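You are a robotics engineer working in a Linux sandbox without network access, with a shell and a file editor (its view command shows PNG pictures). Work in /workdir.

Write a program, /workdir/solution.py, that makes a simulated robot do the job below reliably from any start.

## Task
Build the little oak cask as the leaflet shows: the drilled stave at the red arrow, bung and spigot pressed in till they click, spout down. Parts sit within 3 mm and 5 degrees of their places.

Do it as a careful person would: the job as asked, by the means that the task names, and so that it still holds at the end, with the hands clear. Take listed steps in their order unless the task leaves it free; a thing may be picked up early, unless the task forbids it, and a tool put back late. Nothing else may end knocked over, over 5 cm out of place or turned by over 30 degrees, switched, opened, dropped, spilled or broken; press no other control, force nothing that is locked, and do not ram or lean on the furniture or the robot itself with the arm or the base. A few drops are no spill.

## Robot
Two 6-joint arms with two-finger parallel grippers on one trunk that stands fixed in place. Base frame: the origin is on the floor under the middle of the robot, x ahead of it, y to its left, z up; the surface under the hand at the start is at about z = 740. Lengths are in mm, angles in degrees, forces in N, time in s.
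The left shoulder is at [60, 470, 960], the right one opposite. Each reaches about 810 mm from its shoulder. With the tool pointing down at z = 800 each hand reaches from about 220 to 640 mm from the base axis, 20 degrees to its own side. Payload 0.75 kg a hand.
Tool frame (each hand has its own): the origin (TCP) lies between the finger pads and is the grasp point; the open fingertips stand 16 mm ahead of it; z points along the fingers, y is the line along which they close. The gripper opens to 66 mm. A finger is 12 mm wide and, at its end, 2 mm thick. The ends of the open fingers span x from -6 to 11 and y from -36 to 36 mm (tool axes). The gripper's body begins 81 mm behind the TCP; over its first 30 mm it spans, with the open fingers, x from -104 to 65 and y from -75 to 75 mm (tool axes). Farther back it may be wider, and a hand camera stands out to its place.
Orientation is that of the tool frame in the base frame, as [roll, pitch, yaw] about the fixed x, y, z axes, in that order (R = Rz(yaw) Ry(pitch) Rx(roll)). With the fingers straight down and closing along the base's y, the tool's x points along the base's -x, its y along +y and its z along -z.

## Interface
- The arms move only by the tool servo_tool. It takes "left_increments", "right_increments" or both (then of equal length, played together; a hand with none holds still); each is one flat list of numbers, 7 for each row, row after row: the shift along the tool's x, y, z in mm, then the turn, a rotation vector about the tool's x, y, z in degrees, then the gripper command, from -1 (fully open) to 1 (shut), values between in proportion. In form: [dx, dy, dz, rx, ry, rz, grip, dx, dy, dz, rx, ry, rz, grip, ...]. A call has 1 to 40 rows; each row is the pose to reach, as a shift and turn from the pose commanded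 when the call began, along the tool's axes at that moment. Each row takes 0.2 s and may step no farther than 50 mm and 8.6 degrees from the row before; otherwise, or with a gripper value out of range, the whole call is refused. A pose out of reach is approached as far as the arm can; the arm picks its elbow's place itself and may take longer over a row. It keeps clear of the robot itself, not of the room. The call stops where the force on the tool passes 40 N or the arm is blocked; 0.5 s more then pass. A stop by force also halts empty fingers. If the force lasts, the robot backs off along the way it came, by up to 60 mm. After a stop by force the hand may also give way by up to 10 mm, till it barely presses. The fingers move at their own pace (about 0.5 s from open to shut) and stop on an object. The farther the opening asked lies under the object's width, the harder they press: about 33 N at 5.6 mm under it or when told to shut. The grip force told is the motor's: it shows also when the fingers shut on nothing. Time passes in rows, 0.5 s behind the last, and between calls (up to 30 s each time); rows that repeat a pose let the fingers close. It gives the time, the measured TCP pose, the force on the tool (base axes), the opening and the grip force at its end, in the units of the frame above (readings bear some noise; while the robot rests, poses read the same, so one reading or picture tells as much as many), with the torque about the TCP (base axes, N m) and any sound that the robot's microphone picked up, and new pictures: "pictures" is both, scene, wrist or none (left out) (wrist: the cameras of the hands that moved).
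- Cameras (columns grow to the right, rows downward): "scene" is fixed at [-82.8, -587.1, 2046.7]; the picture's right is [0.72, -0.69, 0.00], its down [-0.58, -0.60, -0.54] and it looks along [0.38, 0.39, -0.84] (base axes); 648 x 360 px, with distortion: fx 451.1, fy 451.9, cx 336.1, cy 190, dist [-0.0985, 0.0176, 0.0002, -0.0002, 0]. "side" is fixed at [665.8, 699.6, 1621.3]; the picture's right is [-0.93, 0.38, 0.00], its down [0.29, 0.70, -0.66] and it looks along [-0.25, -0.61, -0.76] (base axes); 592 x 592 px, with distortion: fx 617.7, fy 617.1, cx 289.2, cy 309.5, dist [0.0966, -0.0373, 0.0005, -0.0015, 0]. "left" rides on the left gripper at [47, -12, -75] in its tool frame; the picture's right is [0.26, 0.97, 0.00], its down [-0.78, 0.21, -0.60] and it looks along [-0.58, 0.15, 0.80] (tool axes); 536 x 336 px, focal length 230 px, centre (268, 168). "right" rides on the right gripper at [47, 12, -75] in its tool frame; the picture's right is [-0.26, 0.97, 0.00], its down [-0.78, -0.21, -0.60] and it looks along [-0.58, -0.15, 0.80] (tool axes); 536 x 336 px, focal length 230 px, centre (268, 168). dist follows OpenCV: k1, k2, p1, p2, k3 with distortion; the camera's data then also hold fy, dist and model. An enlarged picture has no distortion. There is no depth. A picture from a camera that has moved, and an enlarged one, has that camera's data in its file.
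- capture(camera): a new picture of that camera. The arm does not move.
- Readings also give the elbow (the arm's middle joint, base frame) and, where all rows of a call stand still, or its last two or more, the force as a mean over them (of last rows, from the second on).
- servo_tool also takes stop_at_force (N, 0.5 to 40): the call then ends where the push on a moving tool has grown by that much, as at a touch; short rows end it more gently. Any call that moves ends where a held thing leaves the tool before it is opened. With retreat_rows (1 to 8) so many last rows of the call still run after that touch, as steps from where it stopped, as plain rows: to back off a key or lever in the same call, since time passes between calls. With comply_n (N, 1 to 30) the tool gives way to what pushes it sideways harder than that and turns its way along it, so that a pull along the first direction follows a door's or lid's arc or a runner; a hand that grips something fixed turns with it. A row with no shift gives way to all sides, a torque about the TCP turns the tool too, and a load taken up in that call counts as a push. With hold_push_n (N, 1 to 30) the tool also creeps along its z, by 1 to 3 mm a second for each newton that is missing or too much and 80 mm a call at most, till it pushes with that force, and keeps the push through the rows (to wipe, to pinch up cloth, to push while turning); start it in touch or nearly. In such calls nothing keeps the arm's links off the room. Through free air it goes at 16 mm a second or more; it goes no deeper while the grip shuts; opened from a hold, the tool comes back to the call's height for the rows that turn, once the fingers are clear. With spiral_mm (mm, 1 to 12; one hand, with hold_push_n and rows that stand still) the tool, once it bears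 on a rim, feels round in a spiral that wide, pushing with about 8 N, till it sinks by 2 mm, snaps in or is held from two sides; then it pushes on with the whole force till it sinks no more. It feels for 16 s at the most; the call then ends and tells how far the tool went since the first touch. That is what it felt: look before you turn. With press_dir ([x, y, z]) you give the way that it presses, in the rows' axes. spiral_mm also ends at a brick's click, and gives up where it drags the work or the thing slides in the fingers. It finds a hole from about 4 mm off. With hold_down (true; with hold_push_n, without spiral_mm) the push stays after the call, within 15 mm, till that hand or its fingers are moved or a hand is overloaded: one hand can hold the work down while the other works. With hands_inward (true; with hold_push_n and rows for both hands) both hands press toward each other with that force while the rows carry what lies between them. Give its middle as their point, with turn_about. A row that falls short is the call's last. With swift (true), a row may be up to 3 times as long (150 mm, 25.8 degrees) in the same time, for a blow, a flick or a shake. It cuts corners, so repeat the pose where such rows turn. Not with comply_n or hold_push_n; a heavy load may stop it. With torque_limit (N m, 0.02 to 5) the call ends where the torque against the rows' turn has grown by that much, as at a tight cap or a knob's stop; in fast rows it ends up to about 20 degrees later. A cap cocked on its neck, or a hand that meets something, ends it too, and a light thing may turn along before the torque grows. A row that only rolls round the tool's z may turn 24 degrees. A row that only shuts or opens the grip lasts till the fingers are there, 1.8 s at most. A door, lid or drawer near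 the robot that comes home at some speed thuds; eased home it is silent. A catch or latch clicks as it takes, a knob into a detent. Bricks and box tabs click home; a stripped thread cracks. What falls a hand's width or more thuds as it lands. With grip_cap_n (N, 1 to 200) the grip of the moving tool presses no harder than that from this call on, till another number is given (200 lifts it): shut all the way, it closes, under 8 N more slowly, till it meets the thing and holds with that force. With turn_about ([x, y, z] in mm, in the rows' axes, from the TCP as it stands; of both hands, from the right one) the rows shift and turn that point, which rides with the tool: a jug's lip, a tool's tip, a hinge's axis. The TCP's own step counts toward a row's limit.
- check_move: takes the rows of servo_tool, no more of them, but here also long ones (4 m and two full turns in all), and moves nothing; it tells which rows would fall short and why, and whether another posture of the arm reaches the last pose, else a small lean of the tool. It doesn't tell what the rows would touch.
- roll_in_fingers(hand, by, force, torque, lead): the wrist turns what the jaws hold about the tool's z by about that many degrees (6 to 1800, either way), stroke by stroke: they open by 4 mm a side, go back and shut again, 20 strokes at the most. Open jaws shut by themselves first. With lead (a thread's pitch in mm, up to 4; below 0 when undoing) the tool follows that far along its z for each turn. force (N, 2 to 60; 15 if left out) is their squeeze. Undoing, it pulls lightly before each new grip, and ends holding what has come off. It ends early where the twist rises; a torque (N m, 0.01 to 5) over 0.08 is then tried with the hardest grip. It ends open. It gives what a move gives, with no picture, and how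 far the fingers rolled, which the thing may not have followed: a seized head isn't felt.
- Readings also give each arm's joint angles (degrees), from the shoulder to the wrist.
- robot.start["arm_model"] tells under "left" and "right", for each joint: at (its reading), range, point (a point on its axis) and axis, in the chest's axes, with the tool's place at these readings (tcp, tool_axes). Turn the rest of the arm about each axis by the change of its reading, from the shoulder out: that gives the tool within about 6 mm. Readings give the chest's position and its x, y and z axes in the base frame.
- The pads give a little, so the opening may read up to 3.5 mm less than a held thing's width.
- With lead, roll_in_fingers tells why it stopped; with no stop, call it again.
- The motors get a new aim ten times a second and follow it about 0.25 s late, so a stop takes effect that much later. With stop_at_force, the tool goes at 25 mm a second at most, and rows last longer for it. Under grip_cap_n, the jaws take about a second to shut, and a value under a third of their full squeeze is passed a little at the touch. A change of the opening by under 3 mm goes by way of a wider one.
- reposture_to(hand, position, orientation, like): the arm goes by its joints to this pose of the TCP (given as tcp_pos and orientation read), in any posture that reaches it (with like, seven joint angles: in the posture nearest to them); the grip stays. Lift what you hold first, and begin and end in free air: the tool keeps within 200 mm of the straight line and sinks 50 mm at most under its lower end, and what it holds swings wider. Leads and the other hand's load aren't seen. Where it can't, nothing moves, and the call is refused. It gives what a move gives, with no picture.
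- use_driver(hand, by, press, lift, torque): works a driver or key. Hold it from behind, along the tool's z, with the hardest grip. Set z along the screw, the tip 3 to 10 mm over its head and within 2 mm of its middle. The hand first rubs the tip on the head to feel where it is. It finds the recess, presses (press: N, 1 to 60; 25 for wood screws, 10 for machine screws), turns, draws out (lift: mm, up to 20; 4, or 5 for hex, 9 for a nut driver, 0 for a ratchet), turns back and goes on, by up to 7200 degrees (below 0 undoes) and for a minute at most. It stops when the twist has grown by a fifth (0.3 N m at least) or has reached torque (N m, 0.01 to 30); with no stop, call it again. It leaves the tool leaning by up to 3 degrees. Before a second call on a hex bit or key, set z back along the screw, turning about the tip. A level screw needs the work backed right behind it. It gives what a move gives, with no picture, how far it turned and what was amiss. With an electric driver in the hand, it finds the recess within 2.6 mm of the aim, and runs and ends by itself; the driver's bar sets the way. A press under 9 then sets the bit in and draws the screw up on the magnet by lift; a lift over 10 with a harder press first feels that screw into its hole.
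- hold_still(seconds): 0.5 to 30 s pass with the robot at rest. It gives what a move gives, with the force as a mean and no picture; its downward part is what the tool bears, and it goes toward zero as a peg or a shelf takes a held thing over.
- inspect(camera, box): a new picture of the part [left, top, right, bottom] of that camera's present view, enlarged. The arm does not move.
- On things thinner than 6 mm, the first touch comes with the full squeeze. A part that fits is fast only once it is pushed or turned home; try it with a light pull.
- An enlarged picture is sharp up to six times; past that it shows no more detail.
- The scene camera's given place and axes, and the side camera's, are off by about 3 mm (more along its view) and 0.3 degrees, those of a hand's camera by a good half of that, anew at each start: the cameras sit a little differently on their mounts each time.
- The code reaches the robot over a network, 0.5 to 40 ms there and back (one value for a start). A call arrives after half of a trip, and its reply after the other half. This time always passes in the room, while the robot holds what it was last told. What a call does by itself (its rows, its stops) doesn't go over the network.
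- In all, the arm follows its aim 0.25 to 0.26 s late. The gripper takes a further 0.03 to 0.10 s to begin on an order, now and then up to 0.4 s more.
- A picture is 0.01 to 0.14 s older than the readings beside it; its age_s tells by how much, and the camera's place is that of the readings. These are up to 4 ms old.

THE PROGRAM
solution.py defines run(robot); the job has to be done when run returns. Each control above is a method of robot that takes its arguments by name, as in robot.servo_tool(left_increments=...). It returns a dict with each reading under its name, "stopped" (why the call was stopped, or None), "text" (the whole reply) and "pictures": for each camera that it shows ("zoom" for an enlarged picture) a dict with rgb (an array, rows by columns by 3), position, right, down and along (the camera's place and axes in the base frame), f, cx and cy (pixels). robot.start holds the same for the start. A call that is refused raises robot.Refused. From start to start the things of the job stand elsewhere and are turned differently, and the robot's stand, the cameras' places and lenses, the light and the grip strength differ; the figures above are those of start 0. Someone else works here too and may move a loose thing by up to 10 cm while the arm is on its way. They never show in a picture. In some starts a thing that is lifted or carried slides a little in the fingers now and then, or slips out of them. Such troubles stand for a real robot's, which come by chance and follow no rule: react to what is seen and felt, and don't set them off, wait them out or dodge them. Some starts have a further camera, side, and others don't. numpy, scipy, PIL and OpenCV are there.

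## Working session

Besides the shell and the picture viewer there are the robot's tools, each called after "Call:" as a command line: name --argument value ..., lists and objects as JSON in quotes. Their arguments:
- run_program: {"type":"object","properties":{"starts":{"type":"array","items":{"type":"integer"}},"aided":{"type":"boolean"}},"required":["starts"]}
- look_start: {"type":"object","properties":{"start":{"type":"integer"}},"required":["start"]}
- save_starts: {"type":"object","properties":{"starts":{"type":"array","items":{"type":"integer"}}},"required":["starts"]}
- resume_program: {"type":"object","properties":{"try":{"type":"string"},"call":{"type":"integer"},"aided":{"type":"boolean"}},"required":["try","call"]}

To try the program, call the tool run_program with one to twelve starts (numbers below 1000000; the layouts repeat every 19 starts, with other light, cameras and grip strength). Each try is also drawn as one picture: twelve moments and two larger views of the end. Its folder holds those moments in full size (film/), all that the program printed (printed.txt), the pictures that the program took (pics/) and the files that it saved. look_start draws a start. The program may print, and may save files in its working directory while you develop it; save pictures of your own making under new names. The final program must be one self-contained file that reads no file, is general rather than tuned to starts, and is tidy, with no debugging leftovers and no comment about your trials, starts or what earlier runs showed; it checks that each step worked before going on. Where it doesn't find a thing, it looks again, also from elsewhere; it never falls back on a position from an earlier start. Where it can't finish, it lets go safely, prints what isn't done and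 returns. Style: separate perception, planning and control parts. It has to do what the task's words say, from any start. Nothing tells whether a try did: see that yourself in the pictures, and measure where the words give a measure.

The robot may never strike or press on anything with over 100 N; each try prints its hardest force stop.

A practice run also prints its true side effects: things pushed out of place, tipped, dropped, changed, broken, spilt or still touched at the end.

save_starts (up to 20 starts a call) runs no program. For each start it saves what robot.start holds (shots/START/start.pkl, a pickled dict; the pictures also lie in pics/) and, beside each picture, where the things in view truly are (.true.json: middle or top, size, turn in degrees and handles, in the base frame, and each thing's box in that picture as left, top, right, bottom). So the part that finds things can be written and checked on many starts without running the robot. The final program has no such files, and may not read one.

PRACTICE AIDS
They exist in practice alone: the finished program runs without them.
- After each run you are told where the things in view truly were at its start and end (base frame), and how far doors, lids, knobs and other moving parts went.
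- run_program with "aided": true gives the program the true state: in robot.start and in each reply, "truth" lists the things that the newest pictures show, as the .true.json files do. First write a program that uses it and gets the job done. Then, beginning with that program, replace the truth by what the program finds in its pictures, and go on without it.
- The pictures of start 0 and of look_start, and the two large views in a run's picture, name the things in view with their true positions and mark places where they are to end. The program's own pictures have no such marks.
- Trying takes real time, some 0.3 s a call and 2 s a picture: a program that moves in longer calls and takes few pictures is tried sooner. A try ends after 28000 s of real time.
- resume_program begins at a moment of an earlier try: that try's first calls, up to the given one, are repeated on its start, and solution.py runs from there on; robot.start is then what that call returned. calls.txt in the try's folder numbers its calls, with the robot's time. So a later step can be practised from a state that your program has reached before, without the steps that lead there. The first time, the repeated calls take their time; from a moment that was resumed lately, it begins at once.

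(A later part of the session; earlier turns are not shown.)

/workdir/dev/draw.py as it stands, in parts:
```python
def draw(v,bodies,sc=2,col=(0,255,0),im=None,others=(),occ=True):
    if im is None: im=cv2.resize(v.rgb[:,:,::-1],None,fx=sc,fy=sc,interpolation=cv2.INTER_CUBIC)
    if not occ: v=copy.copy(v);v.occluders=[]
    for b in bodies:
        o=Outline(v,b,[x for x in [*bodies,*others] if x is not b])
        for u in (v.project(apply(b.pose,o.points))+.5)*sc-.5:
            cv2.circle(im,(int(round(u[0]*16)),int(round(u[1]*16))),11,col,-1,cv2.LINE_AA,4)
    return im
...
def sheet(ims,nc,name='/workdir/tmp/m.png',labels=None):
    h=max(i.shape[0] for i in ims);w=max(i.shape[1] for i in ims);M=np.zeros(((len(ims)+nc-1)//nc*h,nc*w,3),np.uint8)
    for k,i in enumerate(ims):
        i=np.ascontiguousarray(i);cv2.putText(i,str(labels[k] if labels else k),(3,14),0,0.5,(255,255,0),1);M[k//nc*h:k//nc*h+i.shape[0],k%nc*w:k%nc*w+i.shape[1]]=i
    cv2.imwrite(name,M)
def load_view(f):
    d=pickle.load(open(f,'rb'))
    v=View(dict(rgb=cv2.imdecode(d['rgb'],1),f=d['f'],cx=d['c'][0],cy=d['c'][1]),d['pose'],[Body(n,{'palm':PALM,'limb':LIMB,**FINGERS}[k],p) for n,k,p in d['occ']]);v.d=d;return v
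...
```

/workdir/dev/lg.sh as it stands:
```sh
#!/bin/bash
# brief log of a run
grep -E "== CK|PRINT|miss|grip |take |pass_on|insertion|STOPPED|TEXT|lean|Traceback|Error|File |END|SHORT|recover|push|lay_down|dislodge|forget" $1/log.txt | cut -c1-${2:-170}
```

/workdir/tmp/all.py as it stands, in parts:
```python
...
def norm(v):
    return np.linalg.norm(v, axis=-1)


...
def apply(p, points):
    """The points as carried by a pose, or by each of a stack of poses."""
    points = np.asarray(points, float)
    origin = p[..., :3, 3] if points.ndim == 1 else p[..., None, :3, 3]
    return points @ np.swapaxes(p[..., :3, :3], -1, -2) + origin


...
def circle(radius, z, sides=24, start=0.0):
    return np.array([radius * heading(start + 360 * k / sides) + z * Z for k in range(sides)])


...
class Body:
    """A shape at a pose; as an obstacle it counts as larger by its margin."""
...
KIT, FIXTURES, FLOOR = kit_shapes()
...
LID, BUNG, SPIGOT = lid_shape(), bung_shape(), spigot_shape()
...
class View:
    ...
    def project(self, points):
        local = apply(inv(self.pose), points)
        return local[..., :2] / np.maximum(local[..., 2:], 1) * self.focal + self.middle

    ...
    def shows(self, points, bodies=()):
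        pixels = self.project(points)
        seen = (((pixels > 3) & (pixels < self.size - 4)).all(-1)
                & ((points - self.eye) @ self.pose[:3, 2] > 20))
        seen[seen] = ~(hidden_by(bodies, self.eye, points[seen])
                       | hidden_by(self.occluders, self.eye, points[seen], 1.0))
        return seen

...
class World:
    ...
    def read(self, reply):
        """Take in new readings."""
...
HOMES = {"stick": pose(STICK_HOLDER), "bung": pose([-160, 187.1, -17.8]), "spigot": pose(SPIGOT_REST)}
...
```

View /workdir/tmp/m.png

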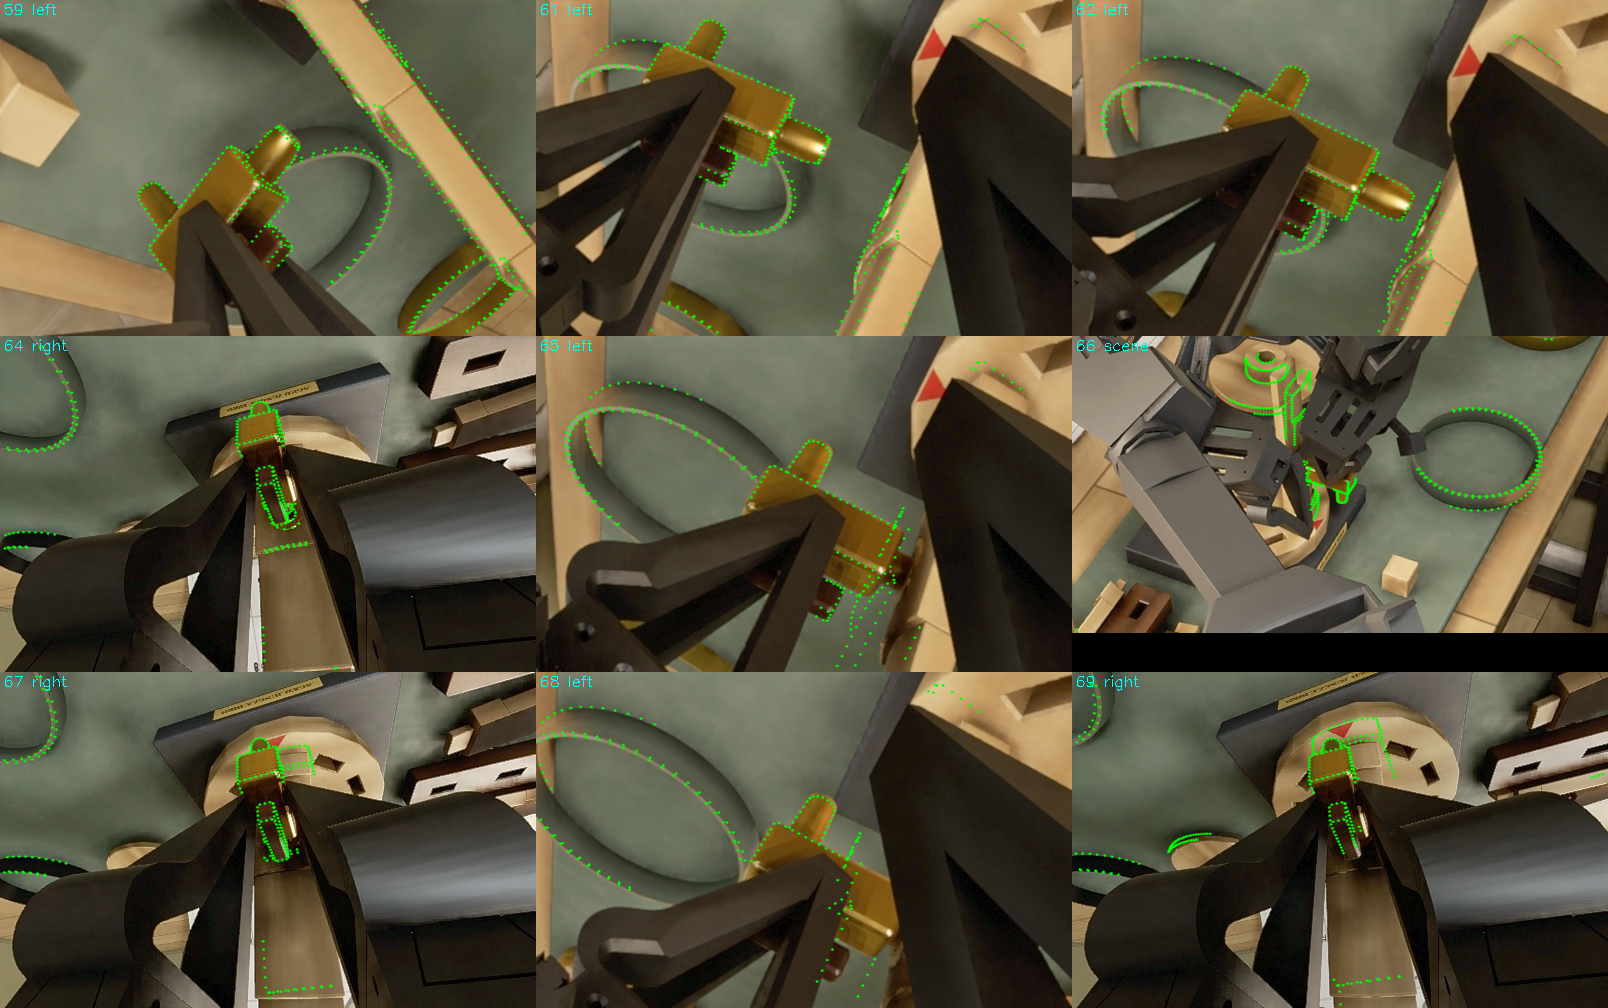

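View /workdir/start0/pics/000_scene.png

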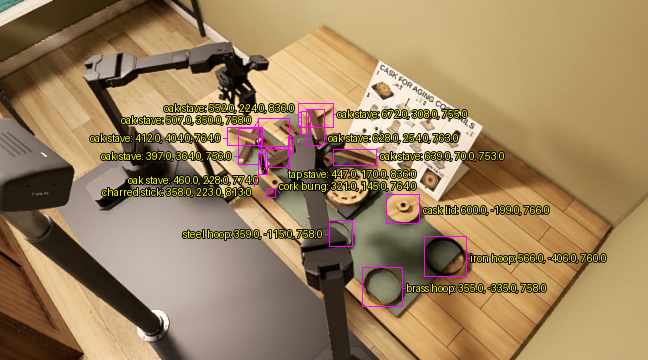

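```bash
cd /workdir && for s in 2 3 4 7 13 17 0; do echo "== $s"; grep -n -i "spigo" runs/021_start$s/log.txt | cut -c1-170 | head -24; done; cat dev/lib.py; cat dev/draw.py
```

```text
== 2
221: 182  385.2   173  == CK spigot S(180) seated 1
230: 198  427.7   188  PRINT Setback: no spigot is to be seen.
232: 198  427.7   188  == CK spigot S(180) seated 1
241: 213  475.9   203  PRINT Setback: no spigot is to be seen.
243: 213  475.9   203  == CK spigot S(180) seated 1
252: 228  520.3   231  PRINT Setback: no spigot is to be seen.
254: 228  520.3   231  == CK spigot S(180) seated 1
263: 243  577.6   256  PRINT Setback: no spigot is to be seen.
265: 243  577.6   256  == CK spigot S(180) seated 1
274: 259  636.2   271   add spigot@[-148.    1.  -10.]
275: 259  636.2   272  check_on spigot@[-148.    1.  -10.]
277: 261  655.0   273   v150 left f230 | kit 126/0.70/126 d2.6,0.4 | spigo 22/0.45/14 d3.7,3.6
278: 262  655.0   275  dislodge spigot@[-147.   -1.  -12.]
279: 262  655.0   275   check_on spigot@[-147.   -1.  -12.]
280: 262  655.0   275    v151 left f487 | kit 58/0.63/58 d0.4,0.1 | spigo NO 7/0.30/7
281: 264  660.8   276    v152 left f230 | kit 173/0.70/173 d2.3,0.2 | spigo NO 4/0.32/4 | spigo NO 8/0.36/6
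282: 265  660.8   276    v153 left f518 | kit 24/0.56/24 d1.1,0.1 | spigo NO 7/0.31/7
283: 267  669.0   277    v154 left f230 | kit 219/0.67/219 d0.5,0.1 | spigo NO 4/0.32/4 | spigo NO 8/0.35/4
284: 268  669.0   277    v155 left f560 | kit 45/0.69/45 d0.4,0.0 | spigo NO 17/0.36/19
285: 270  677.4   278    v156 left f230 | kit 78/0.71/78 d2.3,0.3 | spigo NO 11/0.37/11 | spigo NO 12/0.36/13
286: 271  677.4   278  PRINT Setback: the spigot isn't where it was.
287: 271  677.4   278  recover spigot@[-147.   -1.  -12.]
288: 271  677.4   278   forget spigot@[-147.   -1.  -12.]
290: 271  677.4   278    v157 left f440 | kit 39/0.65/39 d0.2,0.1 | spigo NO 14/0.36/15
== 3
95: 102  245.7    70  == CK spigot S(180) seated 1
104: 118  291.1    84  PRINT Setback: no spigot is to be seen.
106: 118  291.1    84  == CK spigot S(180) seated 1
115: 133  338.2    97   add spigot@[-148.    0.  -10.]
116: 133  338.2    98  check_on spigot@[-148.    0.  -10.]
118: 135  356.1    99   v69 right f230 | kit 169/0.70/169 d1.5,0.2 | spigo NO 8/0.35/9 | spigo NO 8/0.34/9
119: 136  356.1   101  dislodge spigot@[-148.    0.  -10.]
120: 136  356.1   101   check_on spigot@[-148.    0.  -10.]
121: 136  356.1   101    v70 right f519 | kit 31/0.62/27 d0.4,0.0 | spigo 26/0.43/27 d0.4,1.3
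122: 138  360.0   101    v71 right f230 | kit 101/0.68/101 d1.3,0.1 | spigo 32/0.51/32 d0.6,1.5
123: 139  360.0   102   push spigot@[-148.    1.   -9.] . . .
124: 139  360.0   103    v72 right f486 | kit 42/0.75/42 d0.6,0.1 | spigo 27/0.44/29 d0.5,1.5
125: 141  369.1   103    v73 right f230 | kit 137/0.70/137 d2.1,0.2 | spigo 17/0.40/18 d0.6,1.3
129: 149  381.2   103   check_on spigot@[-157.  -27.   -9.]
130: 152  391.0   104    v75 right f230 | kit 76/0.65/76 d0.5,0.1 | spigo NO -4/0.23/-5 | spigo NO 17/0.44/10
131: 153  391.0   105    v76 right f447 | kit 28/0.55/27 d0.6,0.1 | spigo NO -9/0.20/-5
132: 155  394.9   105    v77 right f230 | kit 171/0.69/171 d1.3,0.1 | spigo NO -13/0.13/-6 | spigo NO -9/0.14/-4
133: 156  394.9   106    v78 right f505 | kit 42/0.63/42 d0.3,0.1 | spigo NO -16/0.14/-17
134: 158  400.2   107    v79 right f230 | kit 179/0.74/179 d1.1,0.1 | spigo NO -4/0.20/-2 | spigo NO -0/0.27/1
135: 159  400.2   107  PRINT Setback: the spigot isn't where it was.
136: 159  400.2   107  recover spigot@[-157.  -27.   -9.]
137: 159  400.2   107   forget spigot@[-157.  -27.   -9.]
139: 159  400.2   108    v80 right f775 | kit 42/0.61/42 d0.5,0.1 | spigo NO -18/0.17/-16
146: 172  431.4   111    add spigot@[-146.    1.  -10.]
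== 4
20:  29   61.9    12   add spigot@[-148.    0.  -10.]
263: 257  600.8   202  == CK spigot S(180) seated 1
264: 257  600.8   203  check_on spigot@[-148.    0.  -10.]
265: 260  614.8   205   v131 left f230 | kit 97/0.76/97 d1.2,0.2 | spigo NO -12/0.15/-12 | spigo NO -19/0.06/-4
266: 261  614.8   206   v132 left f428 | kit 46/0.69/46 d0.1,0.0 | spigo NO -15/0.15/-12
267: 263  620.2   206   v133 left f230 | kit 119/0.61/119 d1.2,0.2 | spigo NO -9/0.10/-9 | spigo NO -4/0.20/-4
268: 264  620.2   207   v134 left f644 | kit 102/0.65/102 d1.1,0.2 | spigo NO -26/0.10/-28
269: 266  627.8   208   v135 left f230 | kit 200/0.63/200 d2.1,0.2 | spigo NO -8/0.14/-7 | spigo NO -4/0.19/-4
270: 267  627.8   208  PRINT Setback: the spigot isn't where it was.
271: 267  627.8   208  recover spigot@[-148.    0.  -10.]
272: 267  627.8   208   forget spigot@[-148.    0.  -10.]
274: 267  627.8   208    v136 left f556 | kit 36/0.52/36 d1.0,0.1 | spigo NO -27/0.10/-26
282: 282  673.8   222  == CK spigot S(180) seated 1
291: 298  717.6   234  PRINT Setback: no spigot is to be seen.
293: 298  717.6   234  == CK spigot S(180) seated 1
== 7
224: 275  707.3   162  == CK spigot S(180) seated 1
234: 291  747.1   178  PRINT Setback: no spigot is to be seen.
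236: 291  747.1   178  == CK spigot S(180) seated 1
245: 306  794.1   192  PRINT Setback: no spigot is to be seen.
247: 306  794.1   192  == CK spigot S(180) seated 1
== 13
20:  29   68.4    11   add spigot@[-147.   -1.  -10.]
94: 100  243.8    66  == CK spigot S(180) seated 1
95: 100  243.8    68  check_on spigot@[-147.   -1.  -10.]
96: 102  254.7    68   v53 right f230 | kit 136/0.58/136 d2.6,0.2 | spigo 11/0.47/12 d1.0,1.0
97: 103  254.7    69  take spigot@[-148.   -0.  -10.] G(right,w15,o33,c0.0,f44,p[-22.   0.   4.],y[0. 1. 0.],z[ 0.26  0.   -0.97])
98: 103  254.7    69   v54 right f639 | kit 191/0.62/191 d1.0,0.1 | spigo 64/0.62/65 d0.3,1.6
99: 106  265.8    70   v55 right f230 | kit 151/0.63/151 d2.1,0.2 | spigo 27/0.57/26 d1.4,2.0
100: 108  267.9    70   v56 right f230 | kit 88/0.61/88 d2.1,0.2 | spigo 30/0.54/31 d0.2,0.2
102: 111  273.1    70   find_in_hand spigot@[-148.   -2.   15.]
103: 112  273.1    70  v57 right f230 | kit 44/0.60/44 d2.1,0.3 | spigo 24/0.46/24 d2.0,1.7
104: 112  273.1    70  == CK spigot S(180) seated 1
105: 112  273.1    70  insertion spigot@[-147.   -0.   15.] S(180) P(c0.1,s0,o29) G(right,w17,o66,c0.0,f-1,p[-22.   1.   5.],y[-0.02  1.    0.01],z[ 0.24  0.01 -0.97])
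106: 115  281.1    71  v58 left f230 | kit 80/0.61/80 d3.6,0.4 | spigo NO 3/0.38/4 | spigo NO 4/0.39/5
107: 116  281.1    72  v59 left f822 | kit 64/0.62/64 d1.6,0.3 | spigo 21/0.43/20 d4.2,2.9
108: 118  285.8    73  v60 left f230 | kit 190/0.63/190 d1.7,0.1 | spigo NO 1/0.30/1 | spigo NO 2/0.32/3
110: 119  285.8    73   v61 left f931 | kit 26/0.48/26 d0.2,0.1 | spigo 27/0.48/27 d0.7,0.1
112: 121  288.2    74   v62 left f941 | kit 36/0.51/36 d1.3,0.1 | spigo 32/0.54/32 d1.1,0.3
113: 122  288.2    74   v63 scene f1803 | kit 182/0.67/182 d0.7,0.1 | spigo 7/0.44/7 d0.4,0.1
114: 123  288.2    74   v64 right f230 | kit 94/0.65/94 d2.5,0.3 | spigo 12/0.37/12 d0.6,0.2
118: 126  291.8    74  v65 left f941 | kit 48/0.56/48 d1.4,0.2 | spigo 19/0.54/19 d1.3,0.3
119: 127  291.8    75  v66 scene f1803 | kit 171/0.65/171 d0.4,0.0 | spigo 8/0.54/8 d0.2,0.0
120: 128  291.8    75  v67 right f230 | kit 128/0.65/128 d2.6,0.3 | spigo 19/0.45/19 d0.2,0.3
125: 130  294.6    75   v68 left f954 | kit 20/0.42/20 d0.8,0.1 | spigo 10/0.53/11 d2.1,0.8
126: 131  294.6    76   v69 right f230 | kit 22/0.32/3 d3.6,0.5 | spigo 19/0.47/19 d0.1,0.3
== 17
20:  29   70.1    12   add spigot@[-147.    0.   -8.]
95: 100  250.3    65  == CK spigot S(180) seated 1
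96: 100  250.3    67  check_on spigot@[-147.    0.   -8.]
97: 102  258.2    68   v52 right f230 | kit 169/0.55/169 d1.8,0.1 | spigo 14/0.51/14 d2.0,1.5
98: 103  258.2    69  take spigot@[-148.    1.  -11.] G(right,w15,o33,c0.2,f44,p[-22.   0.   4.],y[0. 1. 0.],z[ 0.26  0.   -0.97])
99: 103  258.2    69   v53 right f678 | kit 61/0.57/61 d0.3,0.1 | spigo 42/0.49/42 d1.4,0.7
100: 106  267.7    69   v54 right f230 | kit 130/0.58/130 d2.1,0.3 | spigo 15/0.44/16 d2.1,1.3
101: 108  270.0    69   v55 right f230 | kit 84/0.61/84 d1.3,0.2 | spigo 30/0.50/30 d1.1,0.5
104: 114  280.3    69  PRINT Setback: the spigot wasn't gripped as planned.
105: 114  280.3    69  recover spigot@[-147.   -1.  -11.]
106: 114  280.3    69   forget spigot@[-147.   -1.  -11.]
114: 127  305.9    73    add spigot@[-148.   -0.  -10.]
116: 127  305.9    73  == CK spigot S(180) seated 1
117: 127  305.9    74  check_on spigot@[-148.   -0.  -10.]
118: 129  312.4    74   v63 right f230 | kit 163/0.58/163 d1.3,0.1 | spigo 32/0.56/31 d1.6,2.2
119: 130  312.4    75  take spigot@[-147.    1.  -12.] G(right,w15,o33,c0.3,f32,p[-24.   0.   2.],y[0. 1. 0.],z[ 0.87  0.   -0.5 ])
120: 130  312.4    75   v64 right f548 | kit 66/0.60/66 d0.4,0.1 | spigo 47/0.52/46 d0.9,1.0
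121: 132  319.0    75  PRINT Setback: the spigot isn't to be seen.
122: 132  319.0    75  v65 right f230 | kit 126/0.53/126 d2.7,0.3 | spigo NO 9/0.42/9
123: 132  319.0    75  == CK spigot S(180) seated 1
124: 132  319.0    77  check_on spigot@[-147.    1.  -12.]
125: 134  327.4    77   v66 right f230 | kit 165/0.72/165 d1.8,0.3 | spigo 22/0.48/23 d0.2,1.2
126: 135  327.4    78  take spigot@[-147.    1.  -11.] G(right,w15,o33,c1.5,f40,p[-22.   0.   4.],y[0. 1. 0.],z[ 0.5   0.   -0.87])
127: 135  327.4    78   v67 right f540 | kit 41/0.75/41 d0.5,0.1 | spigo 35/0.52/32 d1.4,0.8
== 0
20:  30   67.5    12   add spigot@[-147.    0.  -10.]
import os
os.environ['OPENBLAS_NUM_THREADS']='1'
import glob,pickle,time,sys,json
exec(compile(''.join(open(f).read() for f in sorted(glob.glob('/workdir/src/*.py'))),'/workdir/tmp/all.py','exec'))
open('/workdir/tmp/all.py','w').write(''.join(open(f).read() for f in sorted(glob.glob('/workdir/src/*.py'))))
np.set_printoptions(precision=2,suppress=True,linewidth=170)
exec(open('/workdir/dev/draw.py').read())
def truth(s):
    out={}
    for f in glob.glob(f'/workdir/shots/{s%19}/pics/*.true.json'):
        for t in json.load(open(f))['things']: out[t['name'],tuple(t['centre'])]=t
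    return list(out.values())
def true_base(s):
    return [np.array(t['centre'][:2]+[789.5])-[-160,243,0] for t in truth(s) if t['name']=='charred stick'][0]
def draw(v,bodies,sc=2,col=(0,255,0),im=None,others=(),occ=True):
    if im is None: im=cv2.resize(v.rgb[:,:,::-1],None,fx=sc,fy=sc,interpolation=cv2.INTER_CUBIC)
    if not occ: v=copy.copy(v);v.occluders=[]
    for b in bodies:
        o=Outline(v,b,[x for x in [*bodies,*others] if x is not b])
        for u in (v.project(apply(b.pose,o.points))+.5)*sc-.5:
            cv2.circle(im,(int(round(u[0]*16)),int(round(u[1]*16))),11,col,-1,cv2.LINE_AA,4)
    return im
def wire(v,bodies,sc=2,col=(0,255,255),im=None):
    if im is None: im=cv2.resize(v.rgb[:,:,::-1],None,fx=sc,fy=sc,interpolation=cv2.INTER_CUBIC)
    for b in bodies:
        for s in b.shape.solids:
            P=apply(b.pose,s.corners);u=(v.project(P)+.5)*sc-.5;d=(P-v.eye)@v.pose[:3,2]
            for a,c,_,_ in s.edges:
                if min(d[a],d[c])>5 and np.abs(u[[a,c]]).max()<2e4:cv2.line(im,tuple(u[a].round().astype(int).tolist()),tuple(u[c].round().astype(int).tolist()),col,1,cv2.LINE_AA)
    return im
def sheet(ims,nc,name='/workdir/tmp/m.png',labels=None):
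    h=max(i.shape[0] for i in ims);w=max(i.shape[1] for i in ims);M=np.zeros(((len(ims)+nc-1)//nc*h,nc*w,3),np.uint8)
    for k,i in enumerate(ims):
        i=np.ascontiguousarray(i);cv2.putText(i,str(labels[k] if labels else k),(3,14),0,0.5,(255,255,0),1);M[k//nc*h:k//nc*h+i.shape[0],k%nc*w:k%nc*w+i.shape[1]]=i
    cv2.imwrite(name,M)
def load_view(f):
    d=pickle.load(open(f,'rb'))
    v=View(dict(rgb=cv2.imdecode(d['rgb'],1),f=d['f'],cx=d['c'][0],cy=d['c'][1]),d['pose'],[Body(n,{'palm':PALM,'limb':LIMB,**FINGERS}[k],p) for n,k,p in d['occ']]);v.d=d;return v
def plot(series,size=(330,260)):
    im=np.full((size[1],size[0],3),255,np.uint8);P=np.vstack([np.c_[x,y] for x,y in series]);lo,hi=P.min(0),P.max(0)
    for (x,y),col in zip(series,[(200,0,0),(0,0,220),(0,150,0),(0,0,0)]*5):
        u=((np.c_[x,y]-lo)/(hi-lo+1e-9)*[size[0]-30,-(size[1]-40)]+[15,size[1]-20]).astype(np.int32)
        cv2.polylines(im,[u],False,col,1,cv2.LINE_AA)
        for p in u:cv2.circle(im,tuple(p.tolist()),2,col,-1)
    cv2.putText(im,f'x {lo[0]:.2f}..{hi[0]:.2f} y {lo[1]:.2f}..{hi[1]:.2f}',(20,size[1]-4),0,0.42,(0,0,0),1);return im
```

```bash
cd /workdir && cat > tmp/sp1.py <<'E'
exec(open('/workdir/dev/lib.py').read())
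ims=[];L=[]
for r,vs in (('2',(151,153,155,157)),('3',(70,72,76,78)),('4',(132,134,136)),('13',(54,)),('17',(53,64,67))):
    for a in vs:
        v=load_view(f'runs/021_start{r}/v{a:03d}.pkl');kit=[p for n,p,h in v.d['things'] if n=='kit'][0]
        b=Body('s',SPIGOT,kit@HOMES['spigot'])
        c=v.project(b.centre);s=v.focal/norm(b.centre-v.eye);sc=400/(90*s)
        v.rgb=np.clip(255*(v.rgb/255.)**0.7,0,255).astype(np.uint8)
        im=draw(v,[b],sc=sc,others=[Body('k',KIT,kit)])
        u=((c+.5)*sc).astype(int)
        im=cv2.copyMakeBorder(im,400,400,400,400,0)[u[1]+250:u[1]+550,u[0]+200:u[0]+600]
        ims.append(im);L.append(f'{r} {a}')
sheet(ims,4,labels=L)
E
python tmp/sp1.py
```

```text
(no output)
```

View /workdir/tmp/m.png

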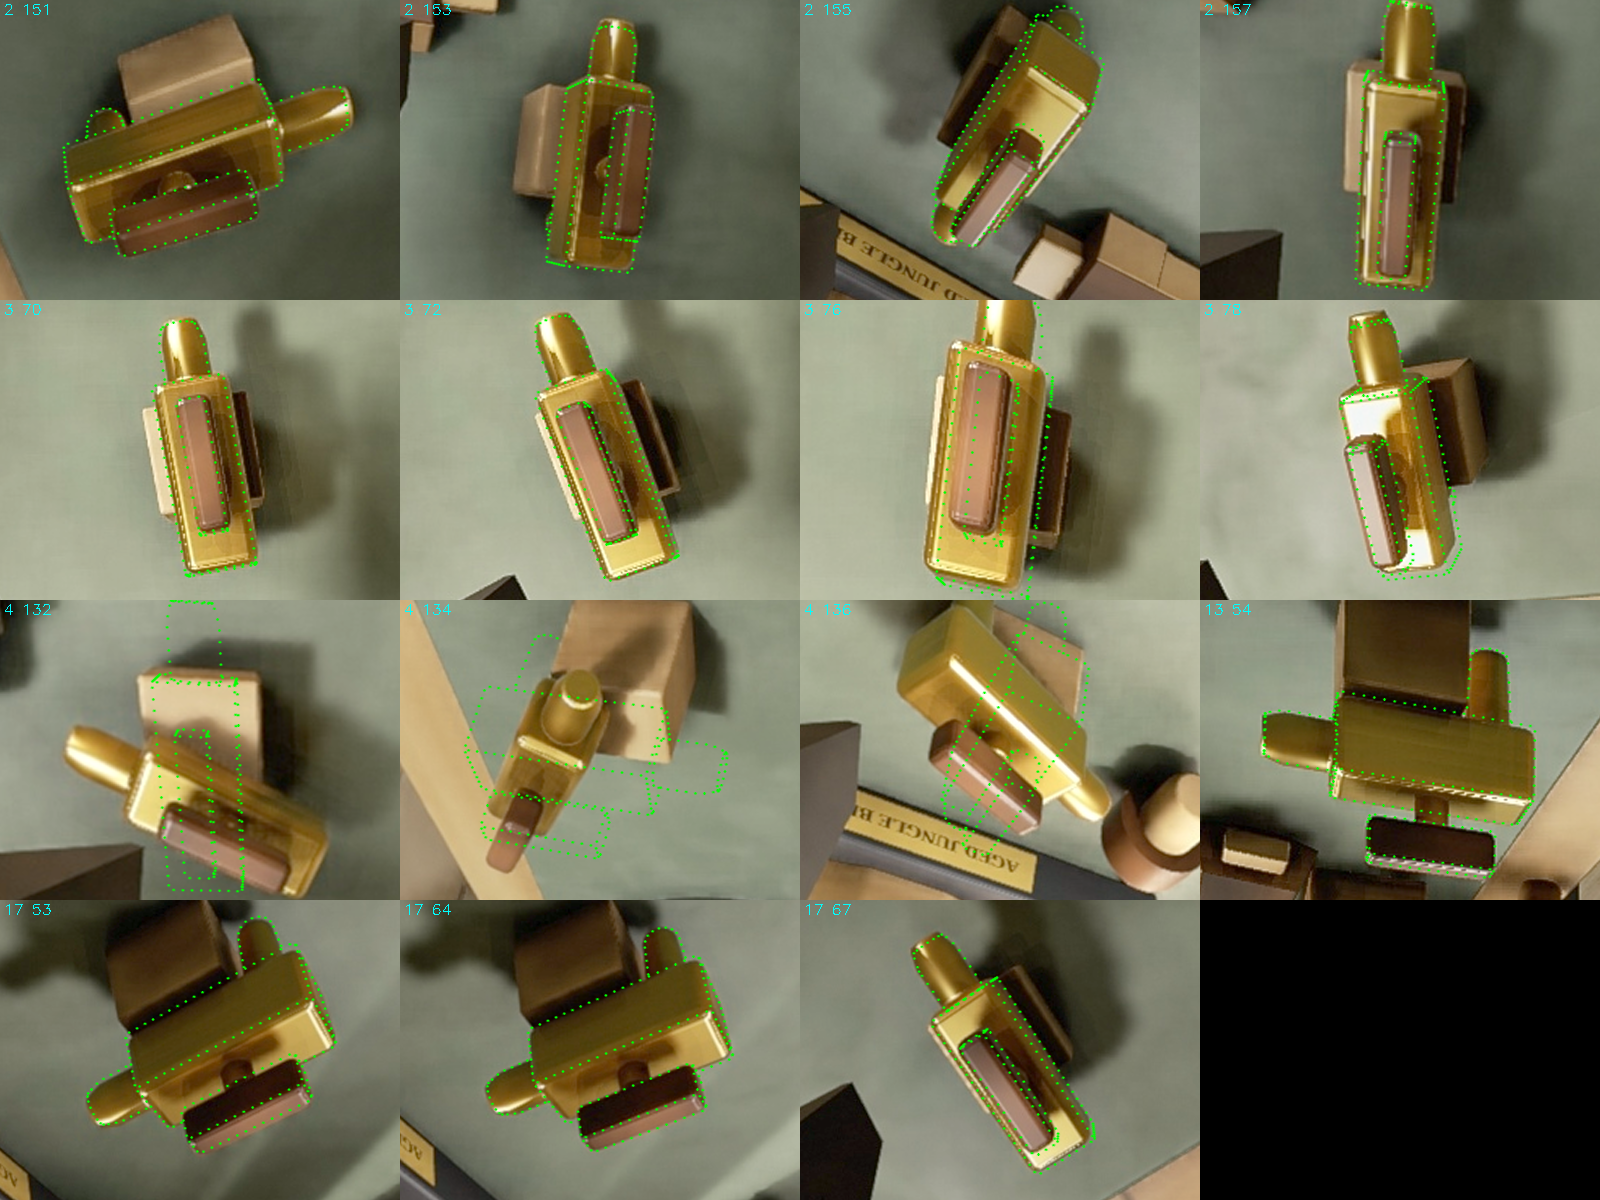

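```bash
cd /workdir && cat > tmp/sp2.py <<'E'
exec(open('/workdir/dev/lib.py').read())
ims=[];L=[]
for a in range(20,132):
    v=load_view(f'runs/021_start4/v{a:03d}.pkl');kit=[p for n,p,h in v.d['things'] if n=='kit'][0]
    b=Body('s',SPIGOT,kit@HOMES['spigot'])
    if not v.shows(apply(b.pose,SPIGOT.corners)).mean()>0.8: continue
    c=v.project(b.centre);s=v.focal/norm(b.centre-v.eye);sc=160/(90*s)
    if sc>3.2: continue
    im=cv2.resize(np.clip(255*(v.rgb[:,:,::-1]/255.)**0.7,0,255).astype(np.uint8),None,fx=sc,fy=sc)
    u=((c+.5)*sc).astype(int)
    P=((v.project(apply(b.pose,np.array([[-39,0,7.7],[13,0,0]])))+.5)*sc).astype(int)
    for p in P: cv2.circle(im,tuple(p.tolist()),2,(0,255,0),-1)
    im=cv2.copyMakeBorder(im,400,400,400,400,0)[u[1]+340:u[1]+460,u[0]+320:u[0]+480]
    ims.append(im);L.append(f'{a}')
sheet(ims,10,labels=L)
E
python tmp/sp2.py; dev/lg.sh runs/021_start4 150 | head -70
```

```text
   3    3.4     3  TEXT left joints allow a turn about the tool's z of: [170.0, -170.0]
   6    7.7     3  TEXT right joints allow a turn about the tool's z of: [170.0, -170.0]
   9   14.4     6  TEXT left joints allow a turn about the tool's z of: [280.0, -70.0]
  14   31.6     8  TEXT right joints allow a turn about the tool's z of: [280.0, -70.0]
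  57  150.9    48  == CK bung S(0) seated 0
  60  158.4    53  dislodge bung@[-137.  136.  -26.]
  63  165.1    58  PRINT Setback: the bung can be neither gripped nor dragged.
  63  165.1    58  == CK bung S(0) seated 0
  66  174.4    64  dislodge bung@[-136.  136.  -27.]
  69  182.1    69  PRINT Setback: the bung can be neither gripped nor dragged.
  69  182.1    69  == CK bung S(0) seated 0
  72  190.6    75  dislodge bung@[-136.  137.  -28.]
  75  197.2    79  PRINT Setback: the bung can be neither gripped nor dragged.
  75  197.2    79  == CK bung S(0) seated 0
  78  205.5    85  dislodge bung@[-136.  137.  -28.]
  81  210.6    89  PRINT Setback: the bung can be neither gripped nor dragged.
  81  210.6    89  == CK bung S(0) seated 0
  84  218.5    95  dislodge bung@[-136.  137.  -28.]
  87  224.4    99  PRINT Setback: the bung can be neither gripped nor dragged.
  87  224.4    99  == CK bung S(0) seated 0
  90  232.2   104  dislodge bung@[-136.  137.  -28.]
  93  238.2   108  PRINT Setback: the bung can be neither gripped nor dragged.
  93  238.2   108  == CK bung S(0) seated 0
  96  247.2   114  dislodge bung@[-136.  136.  -29.]
  99  252.9   117   push bung@[-136.  136.  -28.] . . .
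 102  260.3   118    grip left 0.0 -> 0.3 F [0.3, -1.7, 1.0]
 106  265.6   118    lean left [-0. -0. -5.] F [0.2, 2.6, 16.1] off [3.2  2.27 2.62] ok
 107  270.1   118    lean left [ 0.3 -3.  -5. ] F [-1.3, 9.3, 9.1] off [ 2.55 -1.33  0.3 ] ok
 116  282.3   120  == CK bung S(0) seated 0
 119  291.6   127  dislodge bung@[-141.   90.  -26.]
 122  299.4   129   push bung@[-140.   89.  -27.] . . .
 125  308.4   129    grip left 0.0 -> 0.0 F [-4.8, 3.7, 0.6]
 129  313.9   129    lean left [-0. -0. -5.] F [-1.4, 3.8, 15.7] off [-0.83  3.05  0.92] ok
 130  317.4   129    lean left [-0.5  3.  -5. ] F [4.7, -5.0, -2.9] off [ -5.38  15.37 -15.25] ok
 136  327.7   131  == CK bung S(0) seated 0
 139  333.4   136  dislodge bung@[-140.   89.  -26.]
 142  338.8   138   push bung@[-140.   88.  -26.] . . .
 145  348.9   139    grip left 0.0 -> 0.4 F [0.7, -1.3, -2.4]
 149  354.7   139    lean left [-0. -0. -5.] F [-1.7, 3.1, 14.1] off [-1.45  4.04 -0.12] ok
 150  357.2   139    lean left [-2.2 -2.  -5. ] F [-0.6, 2.6, 1.2] off [-17.05  -3.89 -10.  ] ok
 156  369.1   140  == CK bung S(0) seated 0
 159  374.2   145  dislodge bung@[-157.   75.  -27.]
 162  379.9   152   push bung@[-157.   76.  -28.] . . .
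 166  396.9   152    grip right 0.0 -> 0.0 F [0.0, -2.3, 1.9]
 170  402.4   152    lean right [-0. -0. -5.] F [-0.8, 2.6, 8.6] off [-6.98  3.35 -2.79] ok
 171  405.5   152    lean right [ 1.2 -2.7 -5. ] F [1.9, 6.9, 3.2] off [ 15.87 -17.85 -14.73] ok
 183  427.6   156  PRINT Setback: the bung isn't where it was.
 183  427.6   156  recover bung@[-152.   63.  -27.]
 183  427.6   156   forget bung@[-152.   63.  -27.]
 183  427.6   158  PRINT Setback: no way for the right arm.
 183  427.6   158  == CK bung S(0) seated 0
 183  427.6   160  PRINT Setback: no way for the right arm.
 183  427.6   160  == CK bung S(0) seated 0
 183  427.6   161  PRINT Setback: no way for the right arm.
 183  427.6   161  == CK bung S(0) seated 0
 183  427.6   163  PRINT Setback: no way for the right arm.
 183  427.6   163  == CK bung S(0) seated 0
 200  482.7   179  PRINT Setback: no bung is to be seen.
 200  482.7   179  == CK bung S(0) seated 0
 216  538.6   186  PRINT Setback: no bung is to be seen.
 216  538.6   186  == CK tap stave S(180) seated 0
 225  558.8   194  take tap stave@[-71. 190.  47.] G(left,w15,o33,c0.0,f84,p[ 0.  0. 58.],y[1. 0. 0.],z[ 0.    0.87 -0.5 ])
 231  570.4   195   grip left 0.0 -> 13.0 F [-3.3, 1.4, 3.0]
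 233  572.4   195  == CK tap stave S(180) seated 0
 233  572.4   195  insertion tap stave@[-70. 190.  74.] S(180) P(c0.3,s0,o26) G(left,w14,o66,c0.0,f-1,p[-2.  0. 60.],y[ 1.    0.08 -0.02],z[-0.08  0.8
 244  589.7   199   miss [17.32  1.03  0.45] tip [-0.13  1.02 17.32] rot [0.21 0.39] sd 0.45
 246  593.5   199  lean left [ 0. -0. -3.] F [3.2, -2.3, 3.5] off [-0.57  0.66 -6.15] ok
 248  593.5   200  miss [2.18 1.49 0.67] tip [-0.04 -1.49  2.18] rot [-0.6   0.25] sd 1.0
 249  595.4   200   lean left [ 0. -0. -5.] F [-1.4, 1.1, 12.4] off [0.33 0.19 0.34] ok
 251  595.4   200   miss [0.47 1.26 0.84] tip [-0.71  1.04  0.47] rot [0.72 0.17] sd 0.73
```

View /workdir/tmp/m.png

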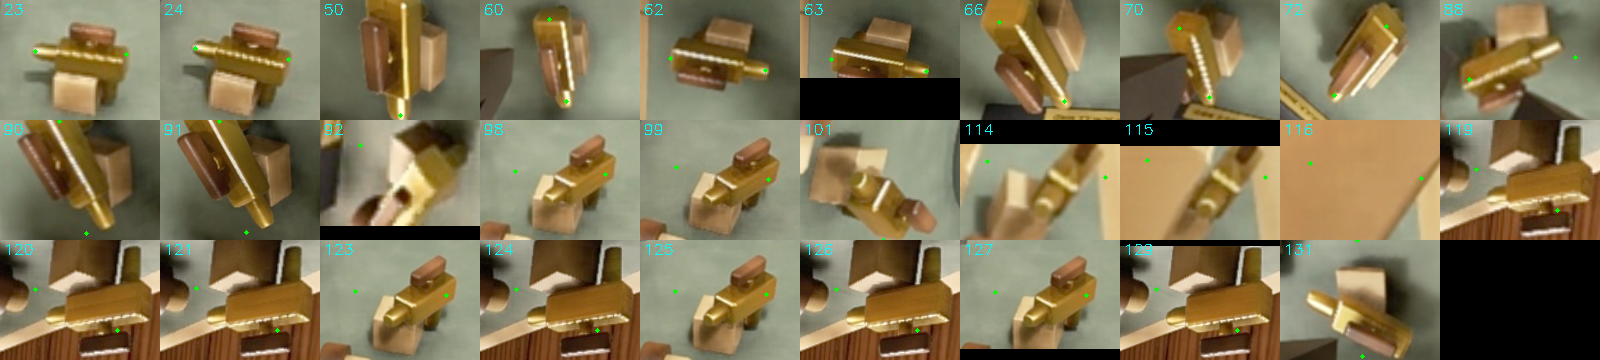

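```bash
cd /workdir && cat dev/mock.py dev/fake.py dev/ck.py dev/sub.py; cat dev/shapefit.py | head -60
```

```text
# offline dry run of the whole job: ideal arms, belief = truth.  usage: mock.py layout [first seat] [press]
exec(open('/workdir/dev/lib.py').read());exec(open('/workdir/dev/fake.py').read())
import traceback
s=int(sys.argv[1]);first=int(sys.argv[2]) if len(sys.argv)>2 else 0;PRESS=len(sys.argv)>3
st=pickle.load(open(f'/workdir/shots/{s}/start.pkl','rb'))
class Mock:
    class Refused(Exception):pass
    start=st;t=0;calls=0;pics=0;width=0
    def __init__(m):
        m.q=dict(REST);m.cmd={h:forward(h,REST[h])[0] for h in HANDS};m.w={h:66. for h in HANDS}
    def reply(m):
        r=dict(stopped=None,text='',clock=m.t);m.calls+=1
        for h in HANDS:
            p=forward(h,m.q[h])[0];r.update({h+'_tcp_pos':p[:3,3],h+'_orientation':Rotation.from_matrix(p[:3,:3]).as_euler('xyz',degrees=True),h+'_gripper_width':m.w[h],h+'_force':[0,0,0]})
        return r
    def servo_tool(m,**k):
        (key,inc),=k.items();h=key.split('_')[0];R=np.reshape(inc,(-1,7));assert len(R)<=40 and np.abs(R[:,6]).max()<=1
        P=pose(R[:,:3],rot(R[:,3:6]));mm,dg=gap(np.vstack([np.eye(4)[None],P[:-1]]),P)
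        if mm.max()>50 or dg.max()>8.6:raise m.Refused(f'step {mm.max()} {dg.max()}')
        for p in P:
            a=backward(h,m.cmd[h]@p);m.q[h]=np.clip(m.q[h],a-FRICTION_LAG,a+FRICTION_LAG)
        m.cmd[h]=m.cmd[h]@P[-1];m.t+=.2*len(R)+.5;o=(1-R[-1,6])*33
        m.w[h]=o if o>1 else (m.w[h] if J.world.held_by(h) else m.width);return m.reply()
    def reposture_to(m,hand,**k):m.cmd[hand]=forward(hand,m.q[hand])[0];return m.reply()
robot=Mock();J=Job(robot);w=J.world;f=fake_world(s);w.kit.anchor=f.kit.anchor;w.read(robot.reply());J.mover.aim=dict(w.joints)
for t in f.things[1:]:w.add(t.name,t.shape,t.pose,doubt(1,1))
if not w.named('bung'):w.add('bung',BUNG,w.kit.pose@HOMES['bung'],doubt(1,1))
J.planner.unseen_height=12
def pic(self,c,around=None):robot.pics+=1;return self.outlook(c)
Driver.picture=pic
World.measure=lambda self,name,view,thing,*a,**k:Fit(thing.pose,doubt(.2,.2),50,.7,100,50)
World.doubt_between=lambda *a:.3
def locate(views,body,*a,**k):return Fit(body.pose,doubt(.2,.2),50-body.pose[2,3]*.001,.7,100,50)
Eyes.check_ends=lambda *a:False
done=set()
def fis(self,seat,views):
    h=0
    if PRESS and seat not in done and not seat.is_filled:
        h=seat.perches[1] if seat.name not in HOOPS else seat.engage-(150-73 if seat.name=='iron hoop' else 150-123.3 if seat.name=='steel hoop' else 8)
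    return Fit(w.on_kit(seat.at(h)),doubt(.2,.2),50,.7,100)
Eyes._fit_in_seat=fis
_c=Hands._close_on
def c(self,thing,grip):
    robot.width=grip.width-1;print(f'   grip {grip.hand} c{grip.cost:.1f} f{grip.family} w{grip.width:.0f}',end='');return _c(self,thing,grip)
Hands._close_on=c
_p=Hands.push
def p(self,thing,touch,*a):
    robot.width=0;print(f'   push {touch.hand} c{touch.cost:.1f}',end='');done.update(x for x in J.seats if x.thing is thing);return _p(self,thing,touch,*a)
Hands.push=p
_i=Insertion.run
def i(self):print(f'   insert {self.hand} c{self.placing.cost:.1f} s{self.placing.short:.1f} o{self.placing.opening:.0f} tilt{angle(self.tool_at(0)[:3,2],-Z):.0f}',end='');return _i(self)
Insertion.run=i
_ff=first_finds
def first_finds(s,n):
    r=_ff(s,n)
    if len(r)<n:print(f' [views {len(r)}/{n}]',end='')
    return r
for k,seat in enumerate(J.seats):
    if k<first:
        t=[t for t in w.named(seat.name) if not t.seated][0];w.put(t,seat.at(0),doubt(.2,.2));seat.thing=t;w.count_as_seated(t);continue
    t0,T0=time.process_time(),robot.t;print(k,seat.name,end='')
    ok=J.persist(J.advance,seat);print(f' | {ok} cpu {time.process_time()-t0:.0f} sim {robot.t-T0:.0f}',flush=True)
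    if not ok:break
    if seat is J.stages[0][-1] or seat is J.stages[1][-1]:J.persist(J.review,J.stages[seat is J.stages[1][-1]])
J.persist(J.withdraw);print('sim',round(robot.t),'calls',robot.calls,'pics',robot.pics,'cpu',round(time.process_time()))
# an offline world for a layout, from the truth (needs dev/lib.py)
def fake_world(s):
    st=pickle.load(open(f'/workdir/shots/{s}/start.pkl','rb'));w=World(st);base=true_base(s)
    w.kit.anchor=pose(base);w._refresh();T={t['name']:t for t in truth(s)};sp=doubt(1,1)
    w.joints=dict(REST)
    run=glob.glob(f'/workdir/runs/01[013]_start{s}')[0];d=pickle.load(open(run+'/v009.pkl','rb'))['things']
    w.add('leaflet',LEAFLET,w.kit.pose@inv(d[0][1])@d[1][1],sp)
    w.add('stick',STICK,w.kit.pose@pose(STICK_HOLDER),sp);w.add('spigot',SPIGOT,w.kit.pose@pose(SPIGOT_REST),sp)
    for g,t in zip(pickle.load(open(f'/workdir/dev/gt{s}.pkl','rb')),[t for t in truth(s) if 'stave' in t['name']]):
        n='tap stave' if t['name']=='tap stave' else 'stave';w.add(n,KINDS[n].shape,w.kit.pose@g,sp)
    for n,m in [(n,n) for n in HOOPS]+[('lid','cask lid'),('bung','cork bung')]:
        if m in T:
            sh=KINDS[n].shape;R=turn(T[m]['yaw']*Z)@turn((T[m]['tilt'] if n=='bung' else 0)*X)
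            w.add(n,sh,pose(np.array(T[m]['centre'])+(Z*2 if n in HOOPS and T[m]['tilt'] else 0))@R@pose(-sh.centre),sp)
    return w
def load_run(run,idx):
    V=[load_view(f'{run}/v{k:03d}.pkl') for k in idx if os.path.exists(f'{run}/v{k:03d}.pkl')]
    for v in V:
        b=inv(v.d['things'][0][1]);v.pose=b@v.pose;v.occluders=[Body(o.name,o.shape,b@o.pose) for o in v.occluders]
    return V,[Body('kit',KIT,np.eye(4)),Body('leaflet',LEAFLET,b@v.d['things'][1][1])]
# load a checkpoint offline (needs dev/lib.py)
_s=open('/workdir/dev/rec.py').read();exec(_s[_s.index('def restore'):_s.index('def run(')])
def load_ck(f):
    ck=pickle.load(open(f,'rb'));start=pickle.load(open(os.path.dirname(f)+'/start.pkl','rb'))
    class R: pass
    r=R();r.start=start;J=Job(r);restore(J,ck);return J
def moves(run): return [[np.array(x) if isinstance(x,list) else x for x in json.loads(l)] for l in open(run+'/moves.txt')]
def sub(f,a,b,n=1):
    f='/workdir/'+f;s=open(f).read();assert s.count(a)>=1,(f,a);open(f,'w').write(s.replace(a,b,n))
# multi-view edge fit with shape parameters (development only); needs dev/lib.py
def tagged(run,tag): return [v for v in map(load_view,sorted(glob.glob(run+'/v*.pkl'))) if v.d['tag'] in tag.split(',')]
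def bundle(views,make,par,free,poses,others=(),iters=4,r=4,cam=(1.,.25),fixed=(),pprior=3.,tol=.8,quiet=False):
    p0=[v.pose.copy() for v in views]
    for it in range(iters):
        sh=make(par);bodies=[Body('',s,p) for s,p in zip(sh,poses)];dP=[]
        for k in free:
            row=[]
            for a,b in zip(sh,make(dict(par,**{k:par[k]+0.01}))):
                dd,j=cKDTree(np.c_[b.points,np.abs(b.tangents)*2]).query(np.c_[a.points,np.abs(a.tangents)*2])
                d=b.points[j]-a.points;d-=a.tangents*(d*a.tangents).sum(1)[:,None];d[norm(d)>0.05]=0;row.append(d/0.01)
            dP.append(row)
        nv,nb,nf=len(views),len(bodies),len(free);n=6*nv+6*nb+nf;Js,Ds,Ws,Gs=[],[],[],[]
        for a,v in enumerate(views):
            for c,b in enumerate(bodies):
                o=Outline(v,b,[x for x in [*bodies,*others] if x is not b])
                if not len(o.points):continue
                i=cKDTree(b.shape.points).query(o.points)[1]
                u,nn,S=o.linearise(b.pose);g=S[:,:3];P=apply(b.pose,o.points);D,W=v.edges_near(u,nn,r);J=np.zeros((len(i),n))
                J[:,6*a:6*a+6]=-np.c_[g,np.radians(np.cross(P-v.eye,g))]
                J[:,6*nv+6*c:6*nv+6*c+6]=np.c_[g,np.radians(np.cross(P-b.pose[:3,3],g))]
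                for f in range(nf):J[:,6*nv+6*nb+f]=((dP[f][c][i]@b.pose[:3,:3].T)*g).sum(1)
                Js.append(J);Ds.append(D);Ws.append(W);Gs.append(o.weights)
        H=np.zeros(n);g0=np.zeros(n)
        for a,v in enumerate(views):
            H[6*a:6*a+6]=1/np.repeat(cam,3)**2;g0[6*a:6*a+6]=H[6*a:6*a+6]*twist_between(v.pose,p0[a])
        H[6*nv:6*nv+6*nb]=1/5**2;H[6*nv+6*nb:]=1/pprior**2
        for c,dofs in fixed:H[6*nv+6*c+np.array(dofs)]=1e6
        J,D,W,G=np.vstack(Js),np.vstack(Ds),np.vstack(Ws),np.concatenate(Gs);th=np.zeros(n)
        for s in np.geomspace(r/2.5,tol,7):
            w=W*np.exp(-.5*((D-(J@th)[:,None])/s)**2);w*=(G/(w.sum(1)+.15)/s**2/2)[:,None]
            th=np.linalg.solve((J.T*w.sum(1))@J+np.diag(H),J.T@(w*D).sum(1)+g0)
        sc=(W*np.exp(-.5*((D-(J@th)[:,None])/1.)**2)).max(1)
        for a,v in enumerate(views):v.pose=nudged(v.pose,th[6*a:6*a+6])
        for c in range(nb):poses[c]=nudged(poses[c],th[6*nv+6*c:6*nv+6*c+6])
        for f,k in enumerate(free):par[k]+=th[6*nv+6*nb+f]
        if not quiet and it==iters-1:print(round(sc.mean(),3),{k:round(float(par[k]),2) for k in free})
    return [Body('',s,p) for s,p in zip(make(par),poses)]
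def crop(v,im,body,sc,m=12):
    u=(v.project(apply(body.pose,body.shape.corners))+.5)*sc;lo=np.maximum(u.min(0)-m,0).astype(int);hi=(u.max(0)+m).astype(int)
    return im[lo[1]:hi[1],lo[0]:hi[0]]
```

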